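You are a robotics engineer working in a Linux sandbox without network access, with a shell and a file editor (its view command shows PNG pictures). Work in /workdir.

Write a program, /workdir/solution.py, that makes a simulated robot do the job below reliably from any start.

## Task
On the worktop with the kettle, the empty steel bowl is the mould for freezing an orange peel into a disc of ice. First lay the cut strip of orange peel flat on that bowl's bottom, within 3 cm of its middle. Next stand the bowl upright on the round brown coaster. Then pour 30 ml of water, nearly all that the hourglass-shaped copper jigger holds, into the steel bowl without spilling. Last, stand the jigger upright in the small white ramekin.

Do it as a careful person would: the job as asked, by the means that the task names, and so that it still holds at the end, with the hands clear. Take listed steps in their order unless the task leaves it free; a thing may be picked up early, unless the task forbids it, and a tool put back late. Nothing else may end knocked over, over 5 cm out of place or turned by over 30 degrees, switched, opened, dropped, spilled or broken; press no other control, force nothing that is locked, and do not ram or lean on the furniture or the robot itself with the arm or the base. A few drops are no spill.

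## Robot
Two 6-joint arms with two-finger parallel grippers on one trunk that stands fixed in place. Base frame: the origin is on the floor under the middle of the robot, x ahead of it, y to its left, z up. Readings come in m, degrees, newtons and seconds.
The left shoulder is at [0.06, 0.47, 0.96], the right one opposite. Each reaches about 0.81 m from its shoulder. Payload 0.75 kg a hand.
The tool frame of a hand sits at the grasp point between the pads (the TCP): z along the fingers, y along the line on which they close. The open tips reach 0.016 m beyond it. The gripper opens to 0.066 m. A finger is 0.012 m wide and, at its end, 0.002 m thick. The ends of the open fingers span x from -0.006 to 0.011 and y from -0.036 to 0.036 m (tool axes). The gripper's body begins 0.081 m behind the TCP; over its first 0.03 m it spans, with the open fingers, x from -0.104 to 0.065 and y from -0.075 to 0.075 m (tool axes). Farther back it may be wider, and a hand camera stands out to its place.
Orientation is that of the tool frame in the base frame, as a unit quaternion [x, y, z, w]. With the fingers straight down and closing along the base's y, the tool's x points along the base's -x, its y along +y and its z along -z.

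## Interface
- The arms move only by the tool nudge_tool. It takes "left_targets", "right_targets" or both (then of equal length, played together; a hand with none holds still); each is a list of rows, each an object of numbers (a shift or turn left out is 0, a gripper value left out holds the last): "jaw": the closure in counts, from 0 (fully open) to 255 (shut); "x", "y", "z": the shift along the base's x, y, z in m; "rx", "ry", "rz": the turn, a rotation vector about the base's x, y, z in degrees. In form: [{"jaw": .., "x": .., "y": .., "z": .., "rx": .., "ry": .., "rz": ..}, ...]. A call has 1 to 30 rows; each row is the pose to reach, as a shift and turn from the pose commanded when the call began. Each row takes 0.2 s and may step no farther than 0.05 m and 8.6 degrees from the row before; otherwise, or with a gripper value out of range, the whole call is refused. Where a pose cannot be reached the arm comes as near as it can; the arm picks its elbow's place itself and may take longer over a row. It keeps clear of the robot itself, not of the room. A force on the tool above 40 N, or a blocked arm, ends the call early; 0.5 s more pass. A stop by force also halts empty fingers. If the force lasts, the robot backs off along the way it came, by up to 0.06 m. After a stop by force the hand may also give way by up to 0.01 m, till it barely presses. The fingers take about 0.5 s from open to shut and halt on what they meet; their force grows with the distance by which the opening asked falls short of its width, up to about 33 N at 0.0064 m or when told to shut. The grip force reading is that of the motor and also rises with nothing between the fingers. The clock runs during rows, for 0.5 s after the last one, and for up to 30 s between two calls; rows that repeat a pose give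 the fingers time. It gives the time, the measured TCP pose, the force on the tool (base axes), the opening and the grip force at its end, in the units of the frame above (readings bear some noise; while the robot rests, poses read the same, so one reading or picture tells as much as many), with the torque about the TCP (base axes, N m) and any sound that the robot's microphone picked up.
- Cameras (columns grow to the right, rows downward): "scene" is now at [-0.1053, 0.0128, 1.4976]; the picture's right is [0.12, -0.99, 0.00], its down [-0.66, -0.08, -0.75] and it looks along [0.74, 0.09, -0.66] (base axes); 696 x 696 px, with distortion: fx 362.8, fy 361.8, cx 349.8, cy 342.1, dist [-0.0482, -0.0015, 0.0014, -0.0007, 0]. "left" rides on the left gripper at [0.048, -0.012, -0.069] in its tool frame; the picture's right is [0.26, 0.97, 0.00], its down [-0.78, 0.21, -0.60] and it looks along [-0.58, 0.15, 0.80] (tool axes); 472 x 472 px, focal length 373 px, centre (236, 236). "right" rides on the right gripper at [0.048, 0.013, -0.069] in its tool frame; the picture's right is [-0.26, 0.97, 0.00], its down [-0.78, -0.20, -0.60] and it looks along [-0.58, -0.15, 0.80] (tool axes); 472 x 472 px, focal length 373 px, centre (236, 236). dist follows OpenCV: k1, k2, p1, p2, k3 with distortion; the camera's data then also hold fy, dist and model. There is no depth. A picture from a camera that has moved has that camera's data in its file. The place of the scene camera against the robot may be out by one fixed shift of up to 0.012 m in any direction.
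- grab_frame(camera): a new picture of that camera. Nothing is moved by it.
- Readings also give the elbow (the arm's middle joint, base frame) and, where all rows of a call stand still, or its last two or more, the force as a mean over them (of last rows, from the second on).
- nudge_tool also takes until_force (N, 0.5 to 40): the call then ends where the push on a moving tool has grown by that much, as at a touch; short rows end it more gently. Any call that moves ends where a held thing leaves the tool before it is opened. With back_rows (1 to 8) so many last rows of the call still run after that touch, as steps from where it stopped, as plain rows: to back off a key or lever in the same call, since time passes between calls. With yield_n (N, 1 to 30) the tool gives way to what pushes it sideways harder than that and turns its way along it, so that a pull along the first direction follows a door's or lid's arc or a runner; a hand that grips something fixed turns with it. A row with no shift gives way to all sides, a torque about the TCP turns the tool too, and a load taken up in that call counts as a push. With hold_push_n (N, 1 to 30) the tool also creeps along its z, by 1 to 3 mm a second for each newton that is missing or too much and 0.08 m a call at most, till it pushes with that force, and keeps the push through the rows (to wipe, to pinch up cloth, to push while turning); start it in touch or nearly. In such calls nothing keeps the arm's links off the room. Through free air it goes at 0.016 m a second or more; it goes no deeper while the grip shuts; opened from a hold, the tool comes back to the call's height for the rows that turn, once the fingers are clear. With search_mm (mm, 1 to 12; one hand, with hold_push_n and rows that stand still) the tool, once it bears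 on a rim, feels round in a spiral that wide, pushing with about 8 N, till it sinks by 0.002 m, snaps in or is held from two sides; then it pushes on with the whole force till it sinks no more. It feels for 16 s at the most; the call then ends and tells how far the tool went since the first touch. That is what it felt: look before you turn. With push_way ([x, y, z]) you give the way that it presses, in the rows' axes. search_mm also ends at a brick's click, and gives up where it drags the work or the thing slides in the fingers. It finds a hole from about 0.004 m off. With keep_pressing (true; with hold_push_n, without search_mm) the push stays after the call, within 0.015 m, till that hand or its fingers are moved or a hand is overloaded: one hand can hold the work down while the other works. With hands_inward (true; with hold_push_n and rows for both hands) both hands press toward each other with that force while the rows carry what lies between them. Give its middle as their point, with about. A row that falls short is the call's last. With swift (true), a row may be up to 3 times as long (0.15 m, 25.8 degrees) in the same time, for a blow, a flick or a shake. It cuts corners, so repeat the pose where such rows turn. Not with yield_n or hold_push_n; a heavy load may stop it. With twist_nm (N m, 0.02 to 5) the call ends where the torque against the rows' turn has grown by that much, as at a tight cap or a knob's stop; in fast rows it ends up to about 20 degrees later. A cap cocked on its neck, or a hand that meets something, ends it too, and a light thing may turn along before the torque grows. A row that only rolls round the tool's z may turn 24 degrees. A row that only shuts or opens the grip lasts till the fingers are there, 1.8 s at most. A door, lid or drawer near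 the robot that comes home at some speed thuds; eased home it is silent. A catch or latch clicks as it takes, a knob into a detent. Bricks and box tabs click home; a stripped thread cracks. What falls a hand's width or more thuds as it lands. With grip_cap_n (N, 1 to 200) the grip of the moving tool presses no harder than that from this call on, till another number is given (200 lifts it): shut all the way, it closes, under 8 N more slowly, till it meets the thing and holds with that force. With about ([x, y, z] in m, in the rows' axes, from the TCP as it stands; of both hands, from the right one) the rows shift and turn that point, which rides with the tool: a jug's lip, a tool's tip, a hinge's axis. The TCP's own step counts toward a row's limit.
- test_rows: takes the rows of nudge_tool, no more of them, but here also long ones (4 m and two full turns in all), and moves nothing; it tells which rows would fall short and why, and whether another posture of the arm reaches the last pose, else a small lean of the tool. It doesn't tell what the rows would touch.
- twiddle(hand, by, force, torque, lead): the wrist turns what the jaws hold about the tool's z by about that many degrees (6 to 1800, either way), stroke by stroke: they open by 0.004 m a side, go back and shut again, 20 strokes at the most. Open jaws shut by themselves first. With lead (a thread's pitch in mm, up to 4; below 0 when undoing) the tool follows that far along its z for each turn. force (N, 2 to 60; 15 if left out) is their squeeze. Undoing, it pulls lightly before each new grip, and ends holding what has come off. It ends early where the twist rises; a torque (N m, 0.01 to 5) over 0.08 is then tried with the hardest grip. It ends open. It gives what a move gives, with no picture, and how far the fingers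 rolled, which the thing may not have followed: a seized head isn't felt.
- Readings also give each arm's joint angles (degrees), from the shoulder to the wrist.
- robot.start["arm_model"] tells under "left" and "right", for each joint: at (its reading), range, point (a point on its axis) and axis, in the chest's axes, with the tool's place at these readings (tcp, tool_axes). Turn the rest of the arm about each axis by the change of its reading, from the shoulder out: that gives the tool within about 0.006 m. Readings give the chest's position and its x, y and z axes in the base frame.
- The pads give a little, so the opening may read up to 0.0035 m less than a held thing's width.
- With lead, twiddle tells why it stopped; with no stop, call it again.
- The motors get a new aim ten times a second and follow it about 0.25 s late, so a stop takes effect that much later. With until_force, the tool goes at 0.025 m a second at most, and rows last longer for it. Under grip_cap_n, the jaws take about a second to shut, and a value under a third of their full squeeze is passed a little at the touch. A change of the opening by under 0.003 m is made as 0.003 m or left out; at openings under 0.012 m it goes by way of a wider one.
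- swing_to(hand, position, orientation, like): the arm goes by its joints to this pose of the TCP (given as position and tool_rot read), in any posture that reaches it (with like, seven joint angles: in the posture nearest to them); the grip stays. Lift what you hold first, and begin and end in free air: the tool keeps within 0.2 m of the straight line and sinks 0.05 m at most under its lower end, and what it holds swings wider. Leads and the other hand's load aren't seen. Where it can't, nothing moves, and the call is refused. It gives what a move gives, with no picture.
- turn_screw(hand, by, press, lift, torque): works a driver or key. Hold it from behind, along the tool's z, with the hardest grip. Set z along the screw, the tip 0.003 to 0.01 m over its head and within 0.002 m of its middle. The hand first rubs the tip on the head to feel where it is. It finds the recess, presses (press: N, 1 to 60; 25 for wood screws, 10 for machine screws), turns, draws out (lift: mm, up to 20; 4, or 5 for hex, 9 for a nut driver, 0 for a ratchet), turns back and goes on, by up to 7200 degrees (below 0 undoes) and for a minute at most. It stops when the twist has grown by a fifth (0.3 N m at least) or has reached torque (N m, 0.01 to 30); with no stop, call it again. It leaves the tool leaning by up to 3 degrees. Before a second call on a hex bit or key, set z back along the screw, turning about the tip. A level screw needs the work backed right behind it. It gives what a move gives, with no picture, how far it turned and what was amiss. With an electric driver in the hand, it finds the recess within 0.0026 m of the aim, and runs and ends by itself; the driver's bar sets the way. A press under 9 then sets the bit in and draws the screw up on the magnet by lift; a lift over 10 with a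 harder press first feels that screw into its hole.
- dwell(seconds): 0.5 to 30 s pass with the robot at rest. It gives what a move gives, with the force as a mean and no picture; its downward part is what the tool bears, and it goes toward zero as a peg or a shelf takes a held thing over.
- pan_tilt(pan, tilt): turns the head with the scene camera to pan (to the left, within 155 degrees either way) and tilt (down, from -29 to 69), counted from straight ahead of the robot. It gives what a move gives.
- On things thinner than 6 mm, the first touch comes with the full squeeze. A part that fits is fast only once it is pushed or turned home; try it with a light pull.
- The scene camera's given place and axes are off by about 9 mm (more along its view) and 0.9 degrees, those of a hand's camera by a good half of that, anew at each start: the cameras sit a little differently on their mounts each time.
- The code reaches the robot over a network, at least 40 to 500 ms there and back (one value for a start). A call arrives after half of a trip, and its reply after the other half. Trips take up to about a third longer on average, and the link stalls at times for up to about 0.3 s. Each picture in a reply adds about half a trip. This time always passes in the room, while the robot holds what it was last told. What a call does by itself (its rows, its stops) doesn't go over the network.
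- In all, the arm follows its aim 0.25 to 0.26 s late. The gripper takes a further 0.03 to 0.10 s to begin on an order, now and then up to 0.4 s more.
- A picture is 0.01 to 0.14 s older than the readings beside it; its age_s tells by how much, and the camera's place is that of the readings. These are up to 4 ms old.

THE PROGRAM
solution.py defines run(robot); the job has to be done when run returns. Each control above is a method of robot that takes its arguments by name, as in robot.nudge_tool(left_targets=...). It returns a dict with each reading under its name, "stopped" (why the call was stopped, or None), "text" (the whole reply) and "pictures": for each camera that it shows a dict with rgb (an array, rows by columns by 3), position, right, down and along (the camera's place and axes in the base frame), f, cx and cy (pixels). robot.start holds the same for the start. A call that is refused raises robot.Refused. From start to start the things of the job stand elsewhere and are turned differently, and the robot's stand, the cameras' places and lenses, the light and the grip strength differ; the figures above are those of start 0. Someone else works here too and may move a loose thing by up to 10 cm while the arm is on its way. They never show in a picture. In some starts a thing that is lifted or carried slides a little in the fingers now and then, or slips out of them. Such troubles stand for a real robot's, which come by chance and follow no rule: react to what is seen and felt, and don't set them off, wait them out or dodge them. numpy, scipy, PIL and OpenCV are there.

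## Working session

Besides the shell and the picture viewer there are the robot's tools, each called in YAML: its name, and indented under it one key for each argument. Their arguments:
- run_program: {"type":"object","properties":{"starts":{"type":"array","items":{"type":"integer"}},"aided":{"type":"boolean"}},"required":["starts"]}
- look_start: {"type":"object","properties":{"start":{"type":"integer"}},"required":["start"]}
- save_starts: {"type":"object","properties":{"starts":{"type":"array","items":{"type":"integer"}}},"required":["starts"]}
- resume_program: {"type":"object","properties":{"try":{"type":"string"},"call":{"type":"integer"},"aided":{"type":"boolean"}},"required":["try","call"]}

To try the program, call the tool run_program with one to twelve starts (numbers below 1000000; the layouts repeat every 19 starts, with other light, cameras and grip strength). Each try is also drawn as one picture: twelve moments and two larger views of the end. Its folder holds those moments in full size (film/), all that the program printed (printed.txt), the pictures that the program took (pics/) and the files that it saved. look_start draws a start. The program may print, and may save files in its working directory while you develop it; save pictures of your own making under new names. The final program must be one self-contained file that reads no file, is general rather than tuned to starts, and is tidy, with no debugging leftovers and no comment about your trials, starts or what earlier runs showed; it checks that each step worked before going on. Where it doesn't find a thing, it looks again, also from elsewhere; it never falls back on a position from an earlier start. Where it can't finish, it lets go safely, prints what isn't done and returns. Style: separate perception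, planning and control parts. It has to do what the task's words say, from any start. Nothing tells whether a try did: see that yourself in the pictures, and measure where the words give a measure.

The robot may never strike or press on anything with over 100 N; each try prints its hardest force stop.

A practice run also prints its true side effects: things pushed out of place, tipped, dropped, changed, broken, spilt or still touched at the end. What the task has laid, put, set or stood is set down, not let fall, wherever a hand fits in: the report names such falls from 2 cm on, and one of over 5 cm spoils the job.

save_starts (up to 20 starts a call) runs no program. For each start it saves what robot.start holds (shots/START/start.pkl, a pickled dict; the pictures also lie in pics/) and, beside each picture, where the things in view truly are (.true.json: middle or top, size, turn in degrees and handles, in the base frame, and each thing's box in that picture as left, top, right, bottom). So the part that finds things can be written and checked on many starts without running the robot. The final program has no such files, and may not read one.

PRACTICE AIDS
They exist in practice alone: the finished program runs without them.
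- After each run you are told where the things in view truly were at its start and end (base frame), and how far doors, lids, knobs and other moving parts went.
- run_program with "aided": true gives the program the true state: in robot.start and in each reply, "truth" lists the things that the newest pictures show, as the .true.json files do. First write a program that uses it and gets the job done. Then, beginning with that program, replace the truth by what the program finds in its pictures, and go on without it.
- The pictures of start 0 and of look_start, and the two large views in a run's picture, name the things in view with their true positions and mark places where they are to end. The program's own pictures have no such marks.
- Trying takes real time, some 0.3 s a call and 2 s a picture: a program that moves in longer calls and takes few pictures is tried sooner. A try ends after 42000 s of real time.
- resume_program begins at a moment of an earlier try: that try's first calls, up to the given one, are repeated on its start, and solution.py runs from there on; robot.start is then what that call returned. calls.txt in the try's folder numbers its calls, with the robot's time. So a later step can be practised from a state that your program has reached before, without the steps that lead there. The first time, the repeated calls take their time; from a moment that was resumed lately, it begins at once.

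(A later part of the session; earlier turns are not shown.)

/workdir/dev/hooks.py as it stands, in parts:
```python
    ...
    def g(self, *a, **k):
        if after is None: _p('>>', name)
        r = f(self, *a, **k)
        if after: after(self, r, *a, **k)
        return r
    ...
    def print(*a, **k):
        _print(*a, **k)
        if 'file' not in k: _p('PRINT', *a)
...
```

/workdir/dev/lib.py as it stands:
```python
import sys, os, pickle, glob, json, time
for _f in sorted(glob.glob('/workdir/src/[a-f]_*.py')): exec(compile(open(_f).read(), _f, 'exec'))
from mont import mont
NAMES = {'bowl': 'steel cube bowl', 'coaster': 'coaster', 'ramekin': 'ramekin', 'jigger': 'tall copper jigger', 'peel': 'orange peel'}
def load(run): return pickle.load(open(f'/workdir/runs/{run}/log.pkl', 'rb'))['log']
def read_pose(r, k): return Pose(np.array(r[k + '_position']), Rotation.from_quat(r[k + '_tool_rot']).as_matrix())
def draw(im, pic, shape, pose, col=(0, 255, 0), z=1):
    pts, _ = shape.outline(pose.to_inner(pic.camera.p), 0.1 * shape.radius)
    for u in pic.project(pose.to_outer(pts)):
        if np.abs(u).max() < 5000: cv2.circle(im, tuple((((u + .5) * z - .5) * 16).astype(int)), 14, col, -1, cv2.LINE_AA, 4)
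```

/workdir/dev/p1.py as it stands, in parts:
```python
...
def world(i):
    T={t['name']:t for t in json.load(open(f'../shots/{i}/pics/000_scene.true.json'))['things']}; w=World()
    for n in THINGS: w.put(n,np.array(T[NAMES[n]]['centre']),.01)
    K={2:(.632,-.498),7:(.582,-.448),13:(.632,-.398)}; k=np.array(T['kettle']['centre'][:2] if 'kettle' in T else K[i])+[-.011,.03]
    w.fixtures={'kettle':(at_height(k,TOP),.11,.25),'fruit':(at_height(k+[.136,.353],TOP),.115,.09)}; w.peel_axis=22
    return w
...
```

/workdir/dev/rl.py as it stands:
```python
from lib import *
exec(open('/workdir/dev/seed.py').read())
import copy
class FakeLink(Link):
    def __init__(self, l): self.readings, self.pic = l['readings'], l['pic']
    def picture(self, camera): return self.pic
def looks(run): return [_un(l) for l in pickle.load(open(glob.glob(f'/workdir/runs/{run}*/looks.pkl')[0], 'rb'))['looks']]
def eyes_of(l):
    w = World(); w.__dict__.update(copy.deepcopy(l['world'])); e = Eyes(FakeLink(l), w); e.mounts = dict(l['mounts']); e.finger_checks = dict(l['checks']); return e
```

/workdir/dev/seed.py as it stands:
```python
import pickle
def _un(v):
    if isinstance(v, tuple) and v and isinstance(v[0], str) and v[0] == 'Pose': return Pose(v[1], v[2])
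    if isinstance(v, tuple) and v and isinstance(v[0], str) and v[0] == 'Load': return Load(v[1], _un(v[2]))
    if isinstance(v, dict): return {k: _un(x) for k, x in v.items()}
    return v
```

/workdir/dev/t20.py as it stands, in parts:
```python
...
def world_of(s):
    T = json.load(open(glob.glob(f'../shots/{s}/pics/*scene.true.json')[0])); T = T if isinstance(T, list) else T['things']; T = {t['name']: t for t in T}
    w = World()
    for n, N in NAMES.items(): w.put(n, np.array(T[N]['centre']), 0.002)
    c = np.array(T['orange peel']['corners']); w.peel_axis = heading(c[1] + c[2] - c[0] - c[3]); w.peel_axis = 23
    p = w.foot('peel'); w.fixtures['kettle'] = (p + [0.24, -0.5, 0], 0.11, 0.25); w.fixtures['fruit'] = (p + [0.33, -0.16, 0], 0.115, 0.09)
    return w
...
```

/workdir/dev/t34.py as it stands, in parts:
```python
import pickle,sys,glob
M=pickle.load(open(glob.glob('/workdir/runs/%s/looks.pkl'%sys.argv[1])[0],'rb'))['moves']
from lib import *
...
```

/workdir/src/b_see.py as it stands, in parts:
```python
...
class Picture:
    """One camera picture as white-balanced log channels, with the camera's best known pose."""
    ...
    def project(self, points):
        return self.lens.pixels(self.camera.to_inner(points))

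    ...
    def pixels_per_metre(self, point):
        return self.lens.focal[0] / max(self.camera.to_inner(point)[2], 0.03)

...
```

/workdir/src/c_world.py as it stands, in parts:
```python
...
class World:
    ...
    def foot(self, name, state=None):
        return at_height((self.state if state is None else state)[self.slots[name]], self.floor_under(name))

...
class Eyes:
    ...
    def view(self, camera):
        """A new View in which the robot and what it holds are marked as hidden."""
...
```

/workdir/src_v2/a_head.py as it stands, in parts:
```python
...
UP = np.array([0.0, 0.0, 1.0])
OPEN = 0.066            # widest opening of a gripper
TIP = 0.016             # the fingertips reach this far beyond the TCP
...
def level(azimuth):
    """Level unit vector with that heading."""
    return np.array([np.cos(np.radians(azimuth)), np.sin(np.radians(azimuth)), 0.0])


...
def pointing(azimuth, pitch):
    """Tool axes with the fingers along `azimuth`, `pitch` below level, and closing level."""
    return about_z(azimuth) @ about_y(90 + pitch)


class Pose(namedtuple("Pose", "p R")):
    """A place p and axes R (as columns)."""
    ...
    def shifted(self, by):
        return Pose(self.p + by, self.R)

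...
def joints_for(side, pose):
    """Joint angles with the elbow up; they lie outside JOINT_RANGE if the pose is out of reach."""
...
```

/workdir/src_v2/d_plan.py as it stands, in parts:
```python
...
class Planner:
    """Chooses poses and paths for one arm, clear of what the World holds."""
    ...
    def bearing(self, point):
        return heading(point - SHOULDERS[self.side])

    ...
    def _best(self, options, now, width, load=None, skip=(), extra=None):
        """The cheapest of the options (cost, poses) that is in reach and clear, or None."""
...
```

View /workdir/pics/v.png

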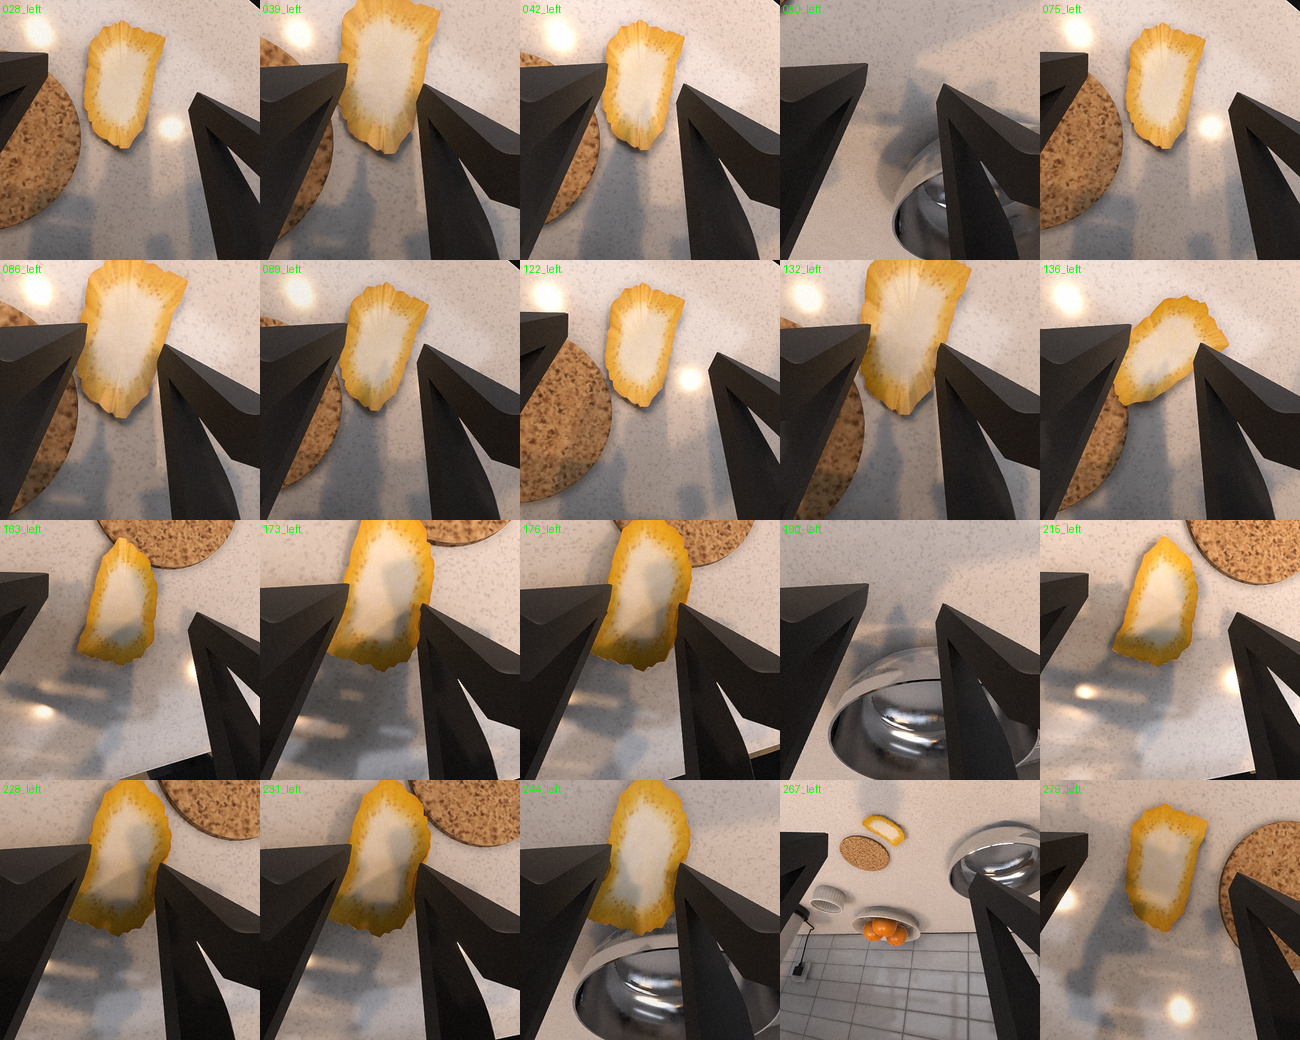

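```bash
cd /workdir/dev && for f in ../runs/04[78]*/dev.txt; do echo ${f:8:12} $(grep -h "dash\|sweep" $f | tail -1 | awk '{print $4}') $(grep LIPS $f | sed 's/.*LIPS//; s/([-0-9]* [-0-9]* \([0-9]*\)) /\1 /g'); done; cat > v14.py <<'E'
import sys,glob,re,cv2,numpy as np
from rl import *
tiles=[]
for f in sum([sorted(glob.glob('/workdir/runs/%s'%r)) for r in sys.argv[1:]],[]):
    L=looks(f.split('/')[-1]); post=[l for l in L if l['wanted']==('ramekin',) and l['camera']=='scene']
    if not post: continue
    l=post[0]; e=eyes_of(l); P=Picture(l['pic']); b=e.world.foot('coaster'); c=P.project(b+UP*0.015); z=300/(0.36*P.pixels_per_metre(b))
    src=cv2.imread(sorted(glob.glob(f+'/film/*'))[-1]); k=src.shape[1]/696
    im=cv2.warpAffine(src,np.array([[z/k,0,150-z*c[0]],[0,z/k,120-z*c[1]]]),(300,260),flags=cv2.INTER_LANCZOS4)
    im=np.clip(im*(200/np.percentile(im,85)),0,255).astype(np.uint8); cv2.putText(im,f[-3:],(3,16),0,0.55,(255,0,0),2); tiles.append(im)
while len(tiles)%5: tiles.append(tiles[0]*0)
cv2.imwrite('/workdir/pics/v.png',np.vstack([np.hstack(tiles[i:i+5]) for i in range(0,len(tiles),5)]))
E
python3 v14.py '047*' '048*'
```

```text
047_start608 right 167 156 137 117 105 105 104 103 heading 126 peel 3 258.0
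047_start609 left 168 159 140 120 106 97 90 81 heading 15 peel 3 202.0
047_start610 right 167 149 132 115 104 96 88 80 heading 118 peel 3 -82.0
047_start611 right 167 153 133 115 106 105 104 102 heading -32 peel 3 212.0
047_start612 left
047_start613 right 168 160 141 122 106 98 90 82 heading 13 peel 3 180.0
047_start614 right 167 159 139 120 107 107 106 104 heading -27 peel 3 242.0
047_start615 right 167 159 139 120 105 97 90 83 heading -12 peel 3 230.0
047_start616 right 166 149 131 114 102 93 84 81 heading -20 peel 3 186.0
047_start617 right 166 149 131 114 103 95 86 78 heading -24 peel 3 -76.0
047_start622 right 167 159 140 121 104 96 89 81 heading 120 peel 3 192.0
047_start624 right 168 160 140 121 104 97 89 81 heading 107 peel 3 230.0
048_start618 right 167 149 132 115 110 109 104 104 heading -22 peel 3 208.0
048_start619 right 167 159 139 120 108 108 107 105 heading -35 peel 3 224.0
048_start620 right 168 159 140 120 108 99 91 83 heading -14 peel 3 222.0
048_start621 right 167 151 132 115 104 95 87 79 heading -9 peel 3 6.0
048_start623 right 167 151 132 115 105 96 87 82 heading -28 peel 3 8.0
048_start625 right 168 160 140 121 107 99 91 83 heading -28 peel 3 162.0
048_start626 right 166 149 131 114 104 96 87 83 heading -23 peel 3 206.0
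048_start627 left
048_start629 right 168 160 141 122 104 97 90 82 heading 103 peel 3 264.0
048_start630 right 167 149 132 115 108 107 106 104 heading -24 peel 3 206.0
048_start631 right 167 151 132 115 106 98 91 83 heading -12 peel 3 154.0
048_start634 right 167 159 140 120 106 98 91 83 heading -4 peel 3 62.0
```

View /workdir/pics/v.png

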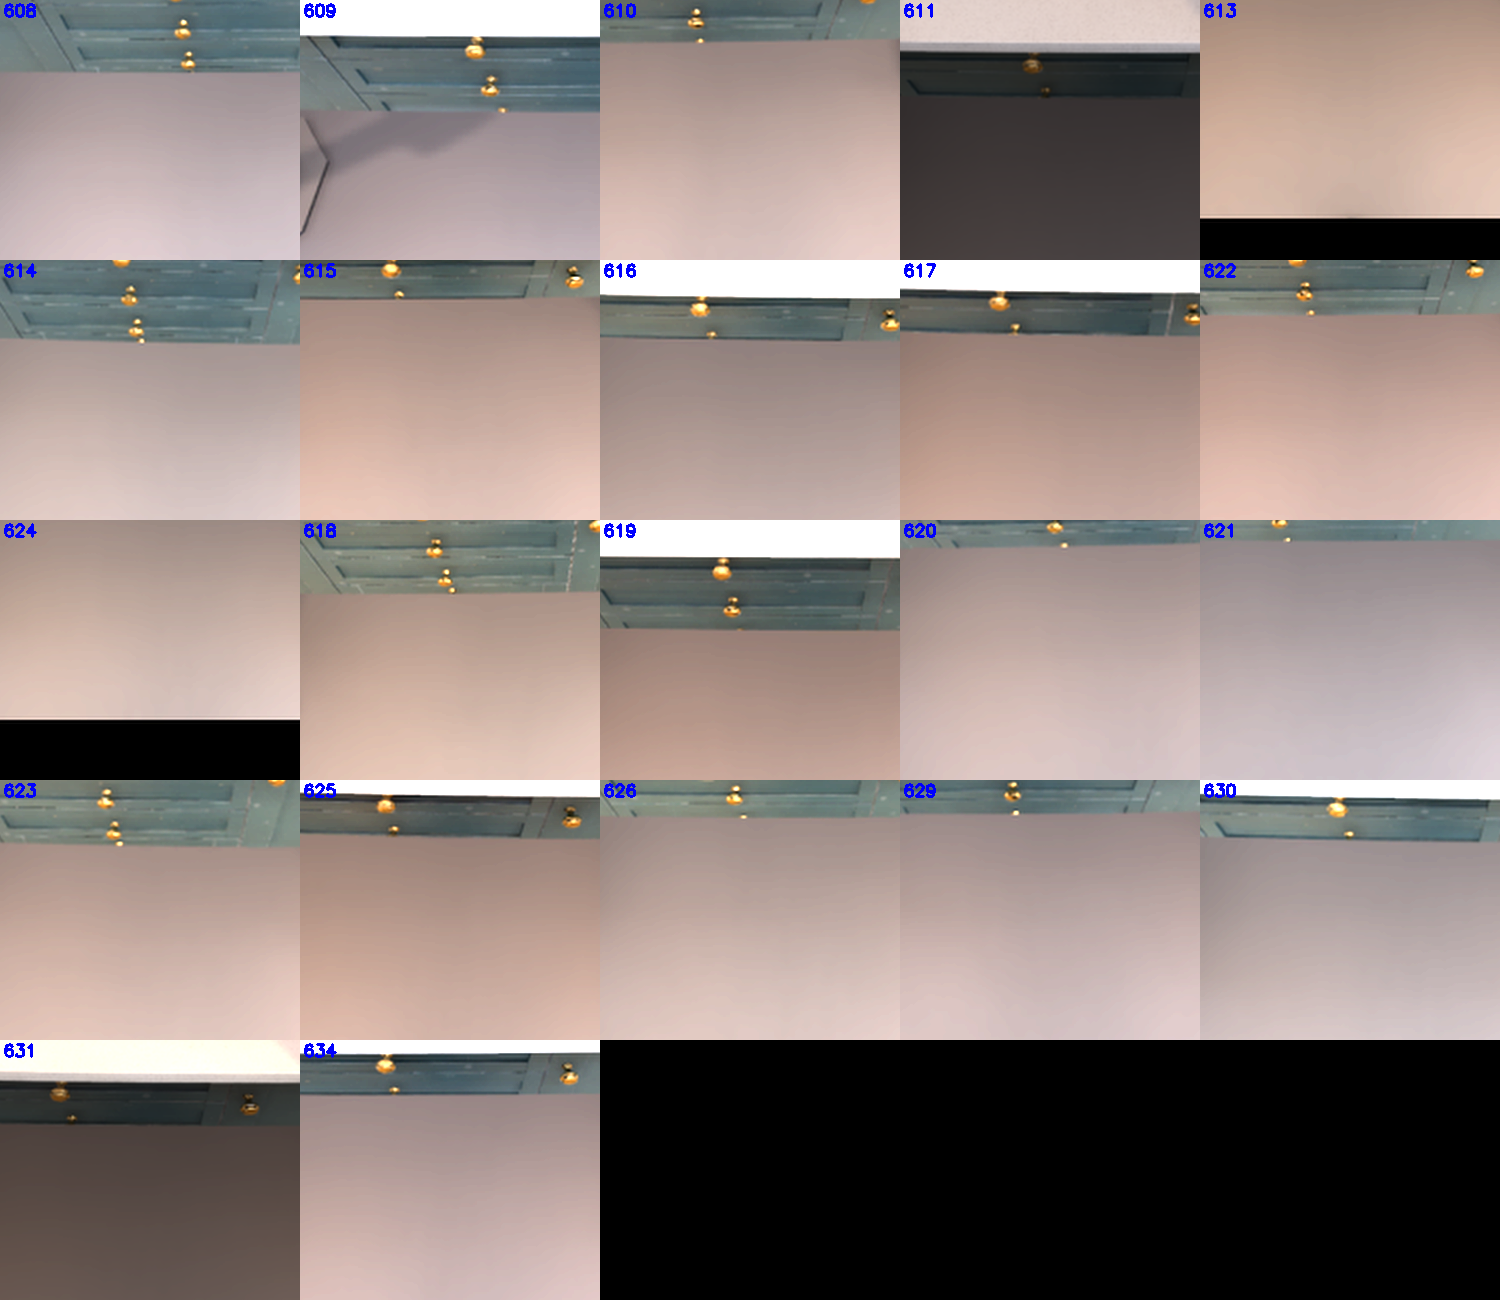

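```bash
cd /workdir/dev && python3 -c "
import cv2,glob;print(cv2.imread(sorted(glob.glob('../runs/048_start619/film/*'))[-1]).shape)"; sed -i 's/k=src.shape\[1\]\/696/k=src.shape[0]\/696/' v14.py; python3 - <<'E'
s=open('v14.py').read()
s=s.replace("k=src.shape[0]/696","k=1").replace("src=cv2.imread(sorted(glob.glob(f+'/film/*'))[-1])","src=cv2.imread(sorted(glob.glob(f+'/film/*'))[-1]); src=cv2.resize(src[:,:src.shape[0]],(696,696))")
open('v14.py','w').write(s)
E
python3 v14.py '047*' '048*'
```

```text
(400, 640, 3)
```

View /workdir/pics/v.png

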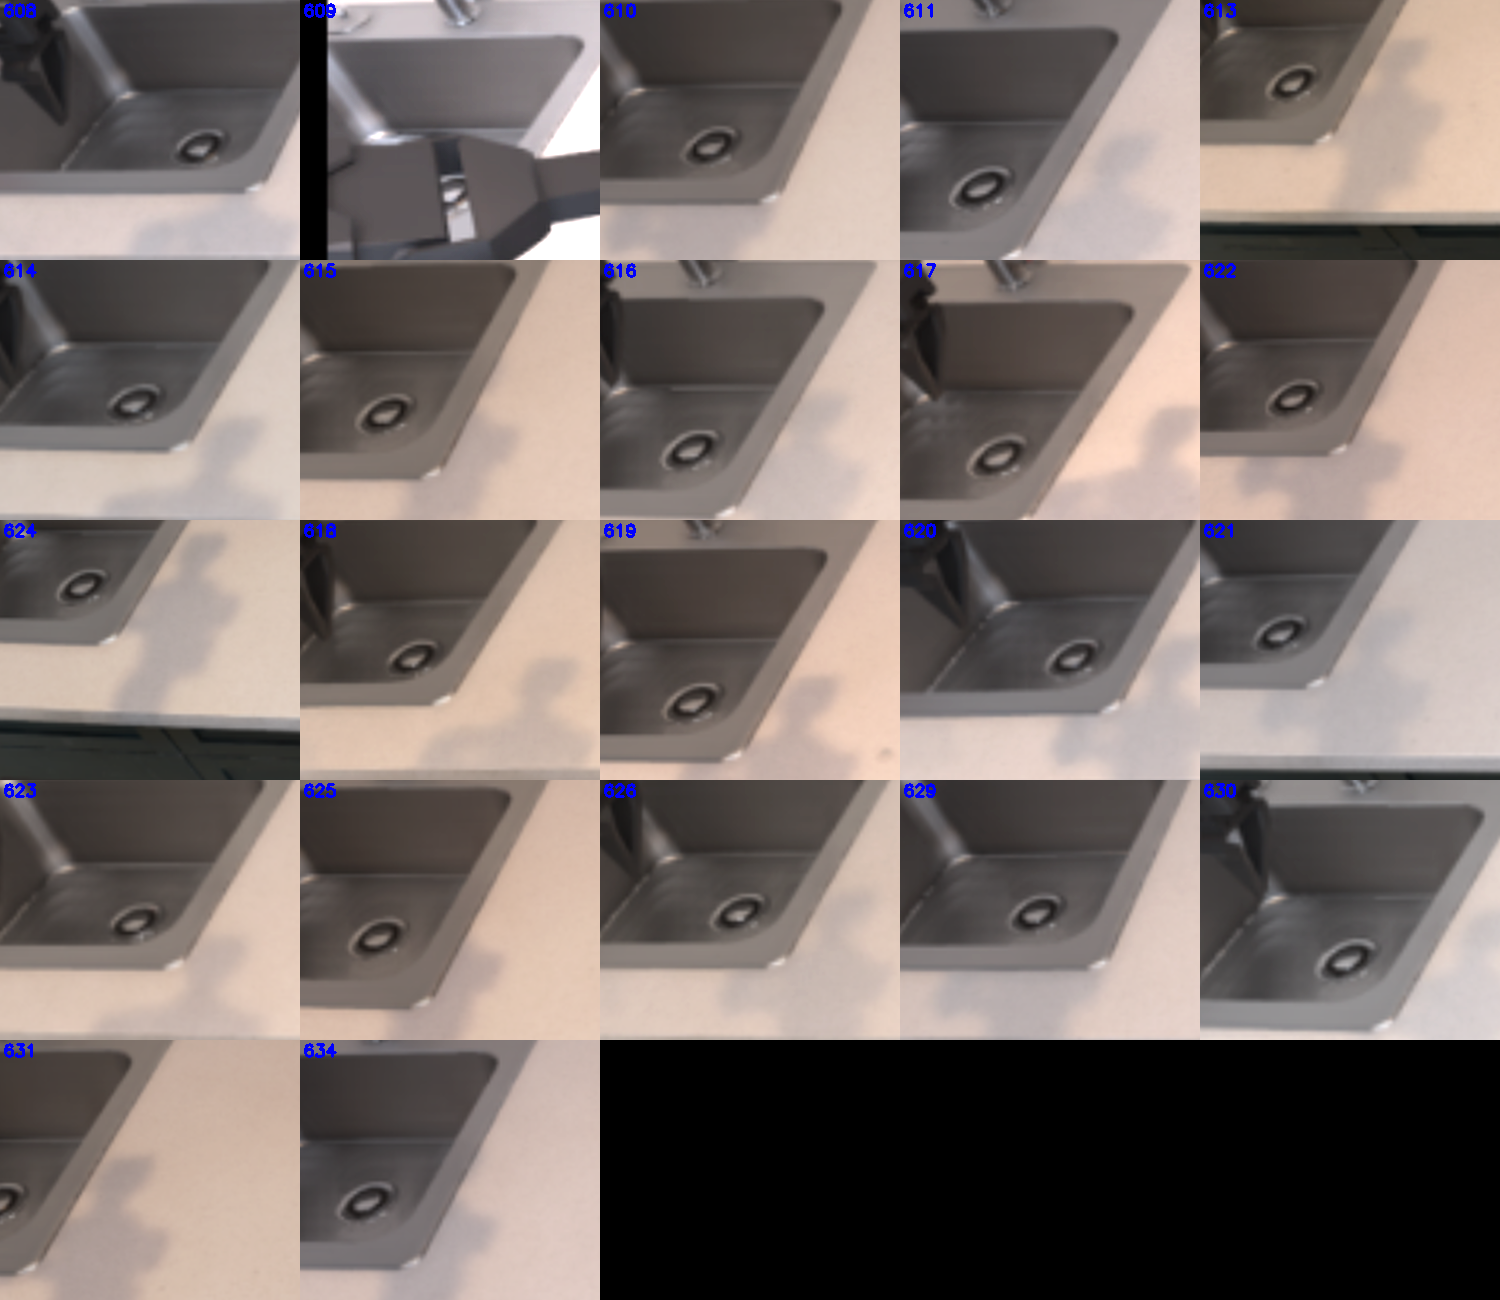

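```bash
cd /workdir/dev && sed -i 's/src\[:,:src.shape\[0\]\]/src[:,120:520]/' v14.py; python3 v14.py '047*' '048*'
```

```text
(no output)
```

View /workdir/pics/v.png

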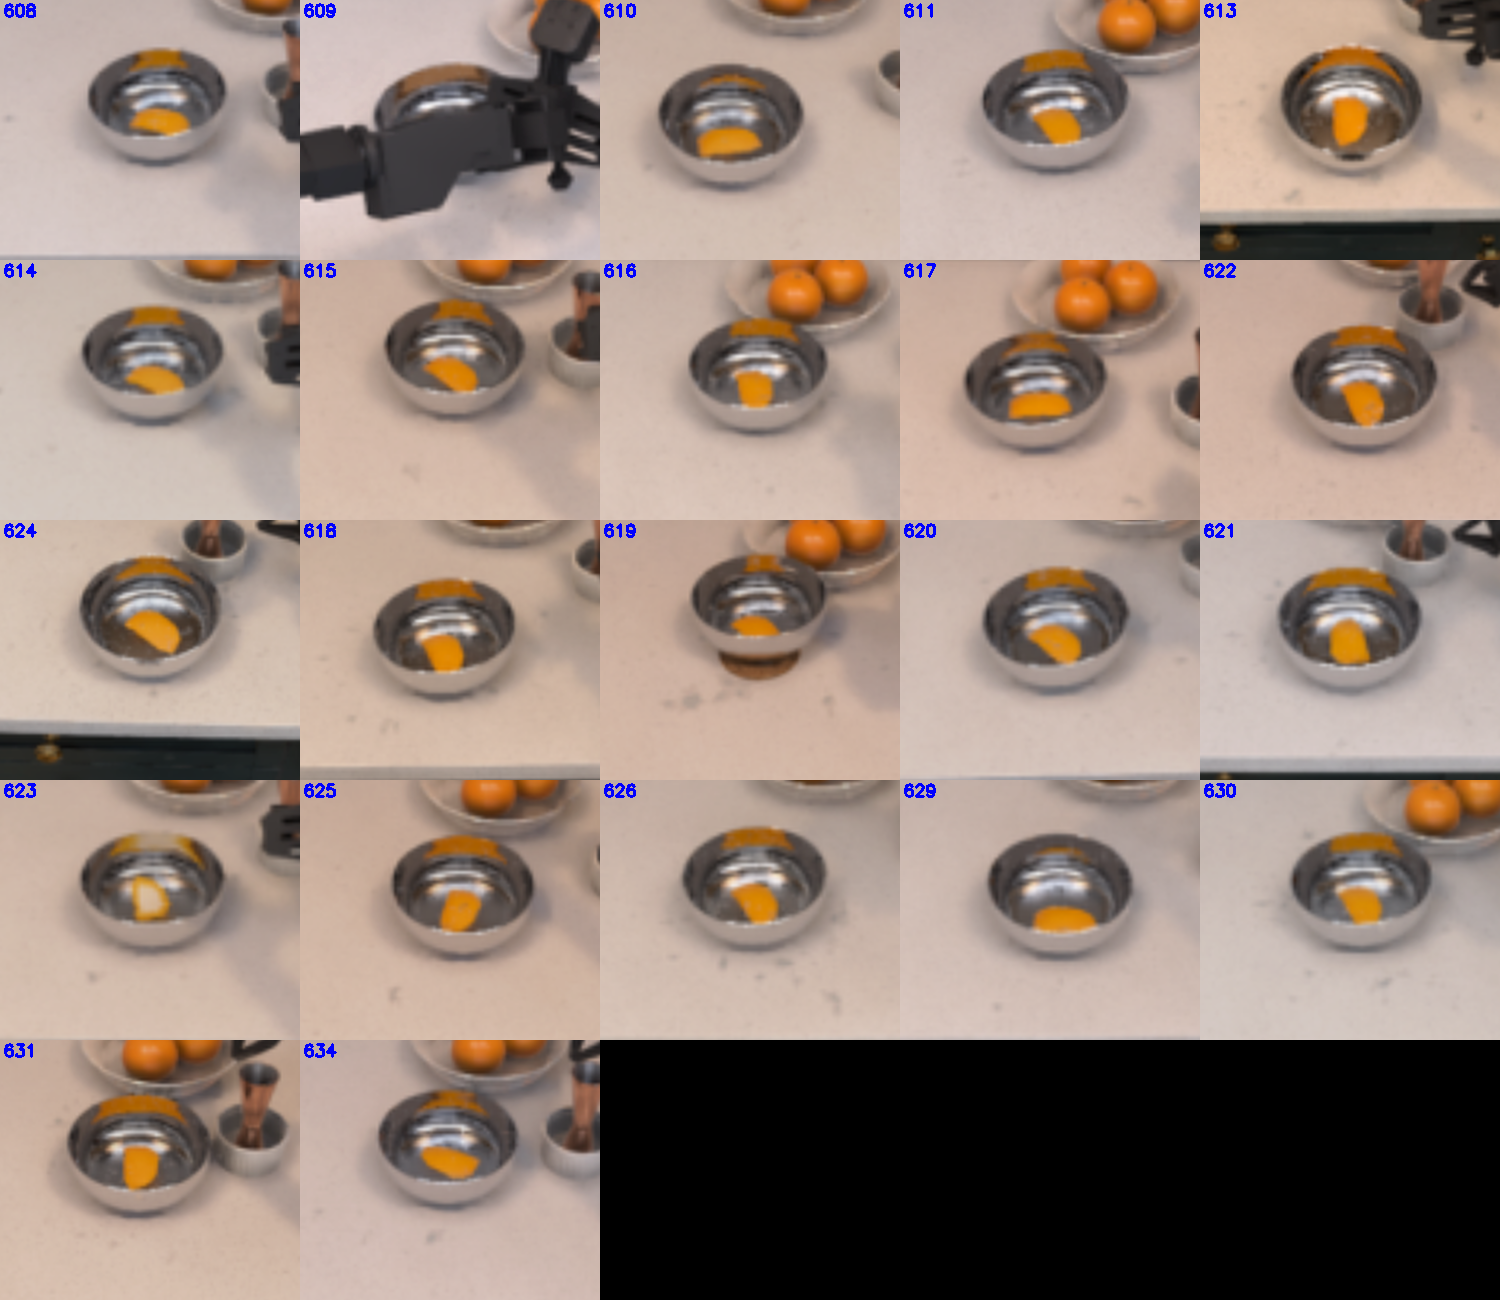

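```bash
cd /workdir/dev && cat > v15.py <<'E'
import sys,glob,re,cv2,numpy as np
from rl import *
tiles=[]
for f in sorted(glob.glob('/workdir/runs/048*')):
    txt=open(f+'/dev.txt').read(); m=re.search(r'\[(\d+) \d+s\] AFTER',txt)
    if not m: continue
    for l in [l for l in looks(f.split('/')[-1]) if l['call']>int(m[1])][:1]:
        e=eyes_of(l); v=e.view(l['camera']); P=v.picture; j=e.world.foot('jigger')
        c=P.project(j+UP*0.121); z=400/(0.058*P.pixels_per_metre(j+UP*0.121))
        im=cv2.warpAffine(np.ascontiguousarray(l['pic']['rgb'][...,::-1]),np.array([[z,0,200-z*c[0]],[0,z,200-z*c[1]]]),(400,400),flags=cv2.INTER_LANCZOS4)
        im=(255*(im/255.)**0.6).astype(np.uint8); cv2.putText(im,f[-3:]+' %.0f'%(1000*(P.camera.p[2]-j[2]-0.121)),(3,16),0,0.55,(255,0,0),2); tiles.append(im)
while len(tiles)%3: tiles.append(tiles[0]*0)
cv2.imwrite('/workdir/pics/v.png',np.vstack([np.hstack(tiles[i:i+3]) for i in range(0,len(tiles),3)]))
E
python3 v15.py
```

```text
(no output)
```

View /workdir/pics/v.png

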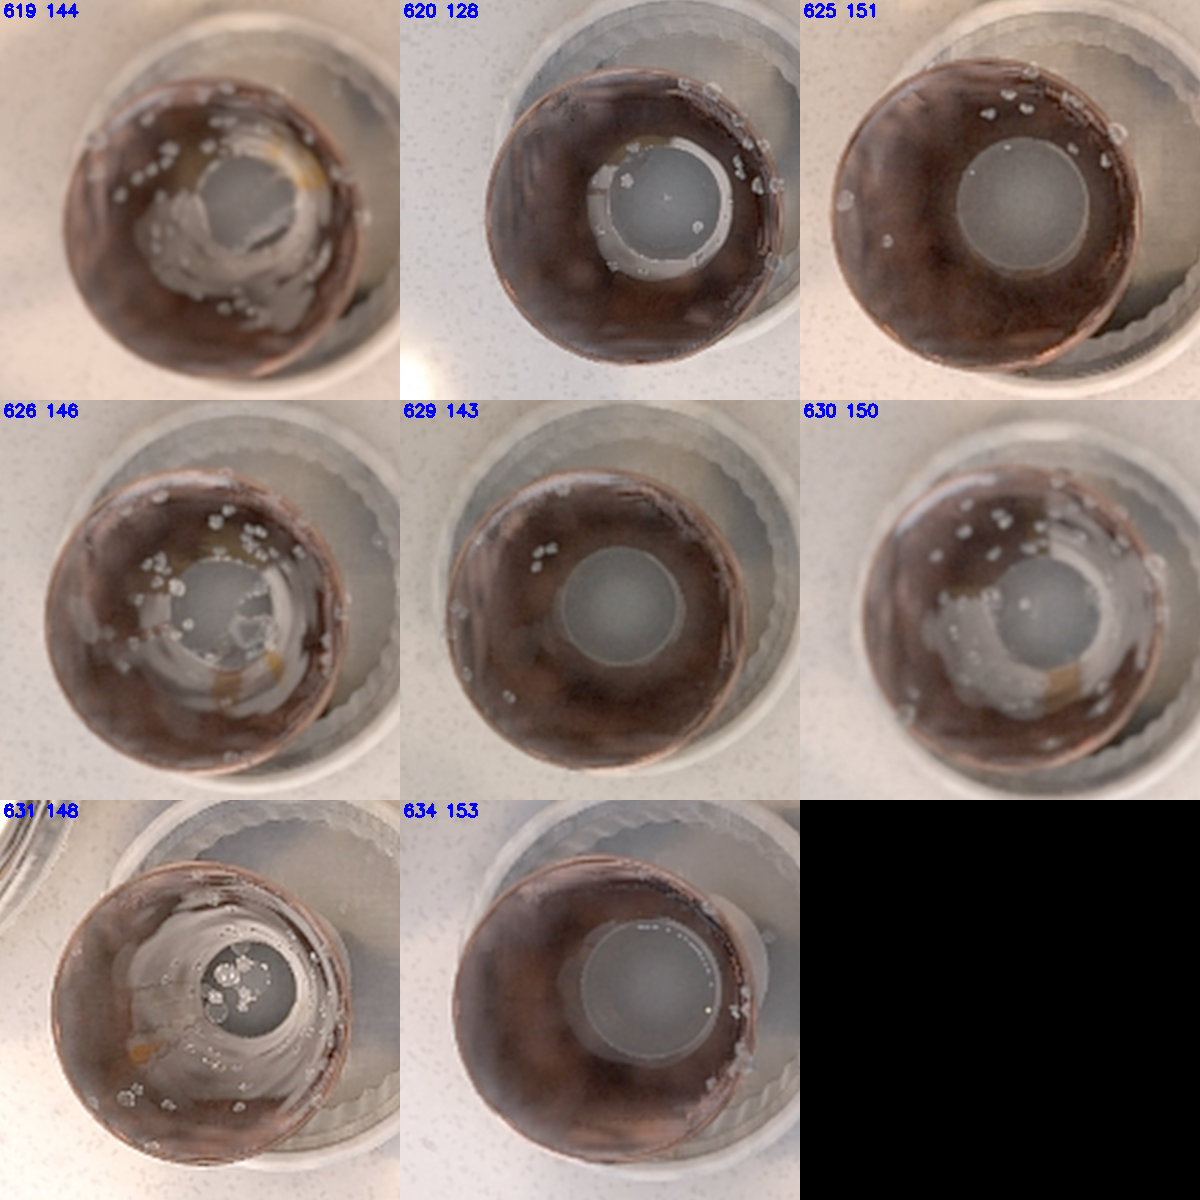

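```bash
cd /workdir && for s in 048_start631 048_start634 047_start614 047_start622; do echo == $s; awk '/>> stand_bowl/{exit} /aslant|PRINT|>> roll|put peel|jaws \(np|lower|!!!|>> lay/' runs/$s/dev.txt | sed 's/np.float64//; s/\(0\.0[0-9][0-9][0-9]\)[0-9]*/\1/' | cut -c1-90 | uniq -f2; done; for f in runs/04[678]*/dev.txt; do echo ${f:5:12} $(awk '/>> lay_peel/{exit} /aslant/{a=$8 $10} /lower/{z=$NF} /jaws \(np/{w=$(NF-1); g=$NF} />> roll_peel/{printf "[%s z%s w%s f%s] ", a,z,w,g} /PRINT/{printf "%s ", $8}' $f); done | grep -v 623 | cut -c1-200; cat dev/t20.py
```

```text
== 048_start631
[9 8s]    put peel [0.334 0.128 0.915] was None
[17 23s]    aslant cost 2.2 pointed end up lean 38
[21 29s]    aslant cost 0.1 pointed end up lean 38
[30 39s]    lower True err (-0 0 2)
[31 42s]    jaws ((0.0346), 7) 0.0337 1.3
[35 45s] >> roll_peel
[54 71s]    put peel [0.39  0.18  0.926] was None
[60 83s] >> lay_peel
[80 104s]    lower True err (-0 0 -0)
[81 107s]    jaws ((0.0335), 7) 0.032 1.3
[100 126s]    lower False err (0 0 1)
[100 126s]    put peel [0.474 0.374 0.918] was None
== 048_start634
[9 10s]    put peel [0.35  0.087 0.915] was None
[18 28s]    aslant cost 6.5 pointed end down lean 38
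[23 35s]    aslant cost 4.6 pointed end down lean 38
[32 46s]    lower True err (0 1 2)
[33 50s]    jaws ((0.0328), 7) 0.033 3.2
[37 53s] >> roll_peel
[58 85s]    put peel [0.541 0.24  0.925] was None
[66 100s] PRINT Trouble: the peel has not turned over
[75 113s]    aslant cost 6.6 pointed end down lean 38
[80 121s]    aslant cost 4.7 pointed end down lean 38
[91 134s]    lower True err (1 1 1)
[92 137s]    jaws ((0.0351), 7) 0.0342 2.0
[96 141s] >> roll_peel
[115 169s]    put peel [0.539 0.301 0.921] was None
[122 183s] >> lay_peel
[143 207s]    lower True err (-0 0 1)
[144 210s]    jaws ((0.0337), 7) 0.0332 0.3
[165 234s]    lower False err (1 -1 -1)
[165 234s]    put peel [0.353 0.211 0.916] was None
== 047_start614
[9 7s]    put peel [0.447 0.123 0.915] was None
[17 20s]    aslant cost 6.5 pointed end down lean 38
[23 28s]    aslant cost 4.6 pointed end down lean 38
[33 37s]    lower True err (1 0 4)
[34 40s]    jaws ((0.0331), 7) 0.033 3.0
[38 43s] >> roll_peel
[61 78s]    put peel [0.39  0.09  0.926] was None
[79 104s] PRINT Trouble: the peel has not turned over
[94 121s]    aslant cost 14.0 pointed end up lean 38
[100 131s]    aslant cost 13.9 pointed end up lean 38
[112 142s]    lower True err (1 -2 2)
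[113 145s]    jaws ((0.0341), 7) 0.0338 1.3
[117 147s] >> roll_peel
[141 186s]    put peel [0.39  0.09  0.926] was None
[149 198s] >> lay_peel
[170 218s]    lower True err (-1 -0 1)
[171 221s]    jaws ((0.0329), 7) 0.0312 0.6
[190 238s]    lower False err (-0 -0 0)
[190 238s]    put peel [0.438 0.283 0.917] was None
== 047_start622
[9 7s]    put peel [0.379 0.08  0.915] was None
[17 20s]    aslant cost 6.5 pointed end down lean 38
[22 28s]    aslant cost 4.6 pointed end down lean 38
[33 37s]    lower True err (-0 -1 -0)
[34 40s] !!! time: 40.3 | left_position: [0.3586, 0.0734, 0.923] | left_tool_rot: [0.926, 
[38 43s] >> roll_peel
[61 77s]    put peel [0.39  0.09  0.926] was None
[68 88s]    put peel [0.486 0.087 0.915] was [0.39 0.09 0.91]
[68 88s] PRINT Trouble: the peel has not turned over
[80 104s]    aslant cost 28.1 pointed end up lean 18
[86 114s]    aslant cost 25.7 pointed end up lean 18
[96 123s]    lower True err (-0 -1 1)
[97 127s]    jaws ((0.0351), 7) 0.0343 1.7
[101 129s] >> roll_peel
[119 156s]    put peel [0.39  0.09  0.926] was None
[126 167s] >> lay_peel
[148 187s]    lower True err (1 1 0)
[149 191s]    jaws ((0.0335), 7) 0.0339 1.7
[170 209s]    lower False err (0 -0 -2)
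[170 209s]    put peel [0.419 0.252 0.915] was None
046_start570 was [ z1) w0.0338 f2.9] [ z0) w0.0311 f0.8] [ z2) w0.0346 f2.5] [ z0) w0.0325 f0.2] '1>0']
046_start572 [ z2) w0.035 f2.1] [ z1) w0.0338 f2.0] [ z1) w0.0322 f1.8] [ z1) w0.0342 f1.1] '0>1']
046_start573 [ z0) w0.0331 f3.4] [ z3) w0.0336 f0.9] [ z4) w0.0338 f1.6] [ z0) w0.0313 f1.1] '1>0']
046_start576 [ z5) w0.0359 f1.3] [ z6) w0.0344 f0.1] [ z1) w0.0319 f0.9] was [ z-0) w0.0344 f3.3] '0>0']
046_start577 [ z4) w0.0342 f2.9] slipped [ z2) w0.033 f1.6] [ z0) w0.0326 f1.7] [ z0) w0.0323 f2.1] '1>0']
046_start579 [ z5) w0.0344 f2.7] slipped [ z1) w0.034 f1.7] [ z3) w0.0324 f0.9] [ z2) w0.0334 f1.1] [ z1) w0.0334 f0.7] '1>0']
046_start582 [ z3) w0.0353 f2.1] [ z3) w0.0315 f0.3] [ z2) w0.0336 f3.4] slipped [ z2) w0.0349 f2.2] [ z2) w0.0328 f1.0] '1>0']
046_start583 [ z-4) w0.0359 f0.9] [ z-2) w0.0321 f1.6] [ z0) w0.0343 f2.4] [ z-1) w0.0313 f0.6] '1>0']
046_start584 [ z1) w0.0357 f2.4] reachable reachable reachable reachable reachable reachable reachable reachable reachable '0>0!']
046_start586 [ z3) w0.0345 f2.2] [ z4) w0.0355 f1.3] [ z1) w0.0312 f1.0] [ z3) w0.035 f2.0] '0>1']
046_start587 was was [ z0) w0.0321 f4.9] [ z-0) w0.0316 f0.8] slipped [ z2) w0.0338 f3.6] [ z0) w0.0316 f1.1] '1>0']
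046_start588 [ z2) w0.0348 f2.6] reachable reachable reachable reachable reachable reachable reachable reachable reachable '0>0!']
047_start608 [down38 z2) w0.0351 f2.0]
047_start609 [down38 z1) w0.0333 f3.7]
047_start610 [down38 z2) w0.0357 f2.0]
047_start611 [up38 z2) w0.0336 f1.5]
047_start612 [up38 z4) w0.0342 f1.6]
047_start613 [up38 z1) w0.0336 f1.7]
047_start614 [down38 z4) w0.033 f3.0] not [up38 z2) w0.0338 f1.3]
047_start615 [down38 z2) w0.0359 f1.5]
047_start616 [up38 z-5) w0.032 f2.1]
047_start617 [down38 z3) w0.0342 f2.7]
047_start622 [down38 z-0) w f] not [up18 z1) w0.0343 f1.7]
047_start624 [down38 z1) w f]
048_start618 [up38 z2) w0.0332 f1.4]
048_start619 [up38 z-1) w0.0334 f1.3]
048_start620 [up38 z6) w0.0335 f0.1] slipped [up38 z6) w0.0338 f0.0] slipped slipped [down38 z1) w0.031 f1.9] slipped [down38 z2) w0.0317 f4.8] not [up38 z1) w0.0338 f1.4]
048_start621 [down38 z-0) w0.0347 f2.1]
048_start625 [up38 z-2) w0.0335 f1.8]
048_start626 [up38 z0) w0.0337 f1.2]
048_start627 [down38 z1) w0.0342 f3.6] not not not not not not not not
048_start629 [down38 z3) w0.0343 f2.6]
048_start630 [up38 z1) w0.034 f1.0]
048_start631 [up38 z2) w0.0337 f1.3]
048_start634 [down38 z2) w0.033 f3.2] not [down38 z1) w0.0342 f2.0]
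from lib import *
np.set_printoptions(suppress=True, precision=0, linewidth=200)
def world_of(s):
    T = json.load(open(glob.glob(f'../shots/{s}/pics/*scene.true.json')[0])); T = T if isinstance(T, list) else T['things']; T = {t['name']: t for t in T}
    w = World()
    for n, N in NAMES.items(): w.put(n, np.array(T[N]['centre']), 0.002)
    c = np.array(T['orange peel']['corners']); w.peel_axis = heading(c[1] + c[2] - c[0] - c[3]); w.peel_axis = 23
    p = w.foot('peel'); w.fixtures['kettle'] = (p + [0.24, -0.5, 0], 0.11, 0.25); w.fixtures['fruit'] = (p + [0.33, -0.16, 0], 0.115, 0.09)
    return w
if __name__ == '__main__':
  for s in range(19):
    w = world_of(s); P = Planner(w, 'left'); foot = w.foot('peel')
    now = joints_for('left', Pose(foot + UP * 0.12, pointing(P.bearing(foot), 85)))
    t = time.time(); pick = P.peel_pick_aslant(now)
    if not pick: print(s, 'no pick'); continue
    legs0 = P.route(now, pick.poses[0], OPEN, None)
    g = pick.poses[1]; load = Load('peel', hold_for(g, foot)); q = joints_for('left', g.shifted(UP * 0.025)); w.known.discard('peel')
    t1 = time.time(); roll = P.peel_roll(q); t2 = time.time()
    if not roll: print(s, 'no roll'); continue
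    legs = P.route(q, roll.poses[0], 0.035, load); path = np.vstack(legs); top = max((tool_pose('left', x) @ load.pose).p[2] for x in path) - TOP
    Q = np.array([joints_for('left', p) for p in roll.poses]); tip = roll.poses[-1].to_outer(UP * TIP)
    full = np.vstack([P.straight(a, b) for a, b in zip(Q, roll.poses[1:])])
    print(s, 'axis %.0f pick %.1f az %.0f q' % (w.peel_axis, pick.cost, heading(-g.R[:, 2])), q, '| roll %.1f' % roll.cost, (tip[:2] * 100), 'az %.0f' % heading(roll.poses[-1].R[:, 2]), Q[0], Q[3], 'room %.0f legs %d top %.3f t %.1f %.1f' % (joint_room(full), len(legs), top, t1 - t, t2 - t1))
```

```bash
cd /workdir/dev && cat > t42.py <<'E'
from t20 import *
for s in range(19):
    w = world_of(s); P = Planner(w, 'left'); foot = w.foot('peel')
    now = joints_for('left', Pose(foot + UP * 0.12, pointing(P.bearing(foot), 85))); out='%2d %s c%s '%(s,(foot[:2]*100),(w.foot('coaster')-foot)[:2]*100)
    for lean in (38,33,26,18,8):
        o=[]
        for turned in (0,10,-10,20,-20):
            az=w.peel_axis+turned; R=pointing(az,90+lean); g=Pose(foot - TIP * R[:, 2] + UP * 0.001 + 0.01 * level(az), R)
            o.append((abs(turned)/2,[g.shifted(UP*0.05),g]))
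        p=P._best(o,now,OPEN,None,(),P._coaster_cost); out+=' %d:%s'%(lean,'%.1f'%p.cost if p else '-')
        if lean==38: q=joints_for('left',o[0][1][0])
    print(out,q)
E
python3 t42.py
```

```text
 0 [43.  8.] c[10.  1.]  38:12.4 33:11.7 26:9.5 18:7.6 8:2.1 [-34.  63.  11. -38. 123. -73.]
 1 [38. 18.] c[16. -1.]  38:17.9 33:4.6 26:1.5 18:1.3 8:1.0 [-27.  33.  67. -29. 105. -52.]
 2 [38.  3.] c[ 8. -5.]  38:8.3 33:7.9 26:7.3 18:6.7 8:2.5 [-40.  63.  11. -39. 119. -79.]
 3 [33. 13.] c[18. -4.]  38:1.9 33:1.7 26:1.5 18:1.3 8:1.1 [-35.  29.  73. -32.  99. -57.]
 4 [33. 13.] c[ 14. -12.]  38:1.9 33:1.7 26:1.5 18:1.3 8:1.1 [-35.  29.  73. -32.  99. -57.]
 5 [33. 13.] c[  1. -13.]  38:1.9 33:1.7 26:1.5 18:1.3 8:1.1 [-35.  29.  73. -32.  99. -57.]
 6 [43. 13.] c[11. -6.]  38:- 33:- 26:- 18:8.0 8:6.5 [-30.  55.  26. -34. 120. -65.]
 7 [33.  8.] c[13. -8.]  38:- 33:- 26:- 18:- 8:18.2 [-40.  36.  61. -34. 101. -64.]
 8 [33. 13.] c[18. -9.]  38:1.9 33:1.7 26:1.5 18:1.3 8:1.1 [-35.  29.  73. -32.  99. -57.]
 9 [33. 18.] c[18. -8.]  38:8.2 33:5.8 26:1.4 18:1.3 8:1.0 [-30.  24.  82. -30.  98. -51.]
10 [43. 18.] c[ 6. -8.]  38:4.4 33:2.9 26:1.6 18:1.4 8:1.0 [-25.  45.  45. -30. 114. -55.]
11 [38. 13.] c[16. -6.]  38:4.6 33:3.1 26:1.6 18:1.3 8:1.1 [-32.  39.  56. -32. 106. -59.]
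12 [38. 13.] c[ 7. -4.]  38:2.0 33:1.8 26:1.6 18:1.3 8:1.1 [-32.  39.  56. -32. 106. -59.]
13 [38. 13.] c[  5. -12.]  38:8.3 33:7.6 26:6.9 18:5.6 8:1.1 [-32.  39.  56. -32. 106. -59.]
14 [38.  8.] c[ 6. -9.]  38:- 33:- 26:7.9 18:5.4 8:2.4 [-37.  48.  40. -34. 110. -67.]
15 [43. 13.] c[ 9. -9.]  38:- 33:3.9 26:1.8 18:1.5 8:1.1 [-30.  55.  26. -34. 120. -65.]
16 [33. 13.] c[  2. -10.]  38:- 33:- 26:- 18:12.0 8:5.6 [-35.  29.  73. -32.  99. -57.]
17 [33.  8.] c[13. -9.]  38:1.9 33:1.7 26:1.5 18:1.3 8:1.1 [-40.  36.  61. -34. 101. -64.]
18 [38. 13.] c[ 8. -6.]  38:2.4 33:1.8 26:1.6 18:1.3 8:1.1 [-32.  39.  56. -32. 106. -59.]
```

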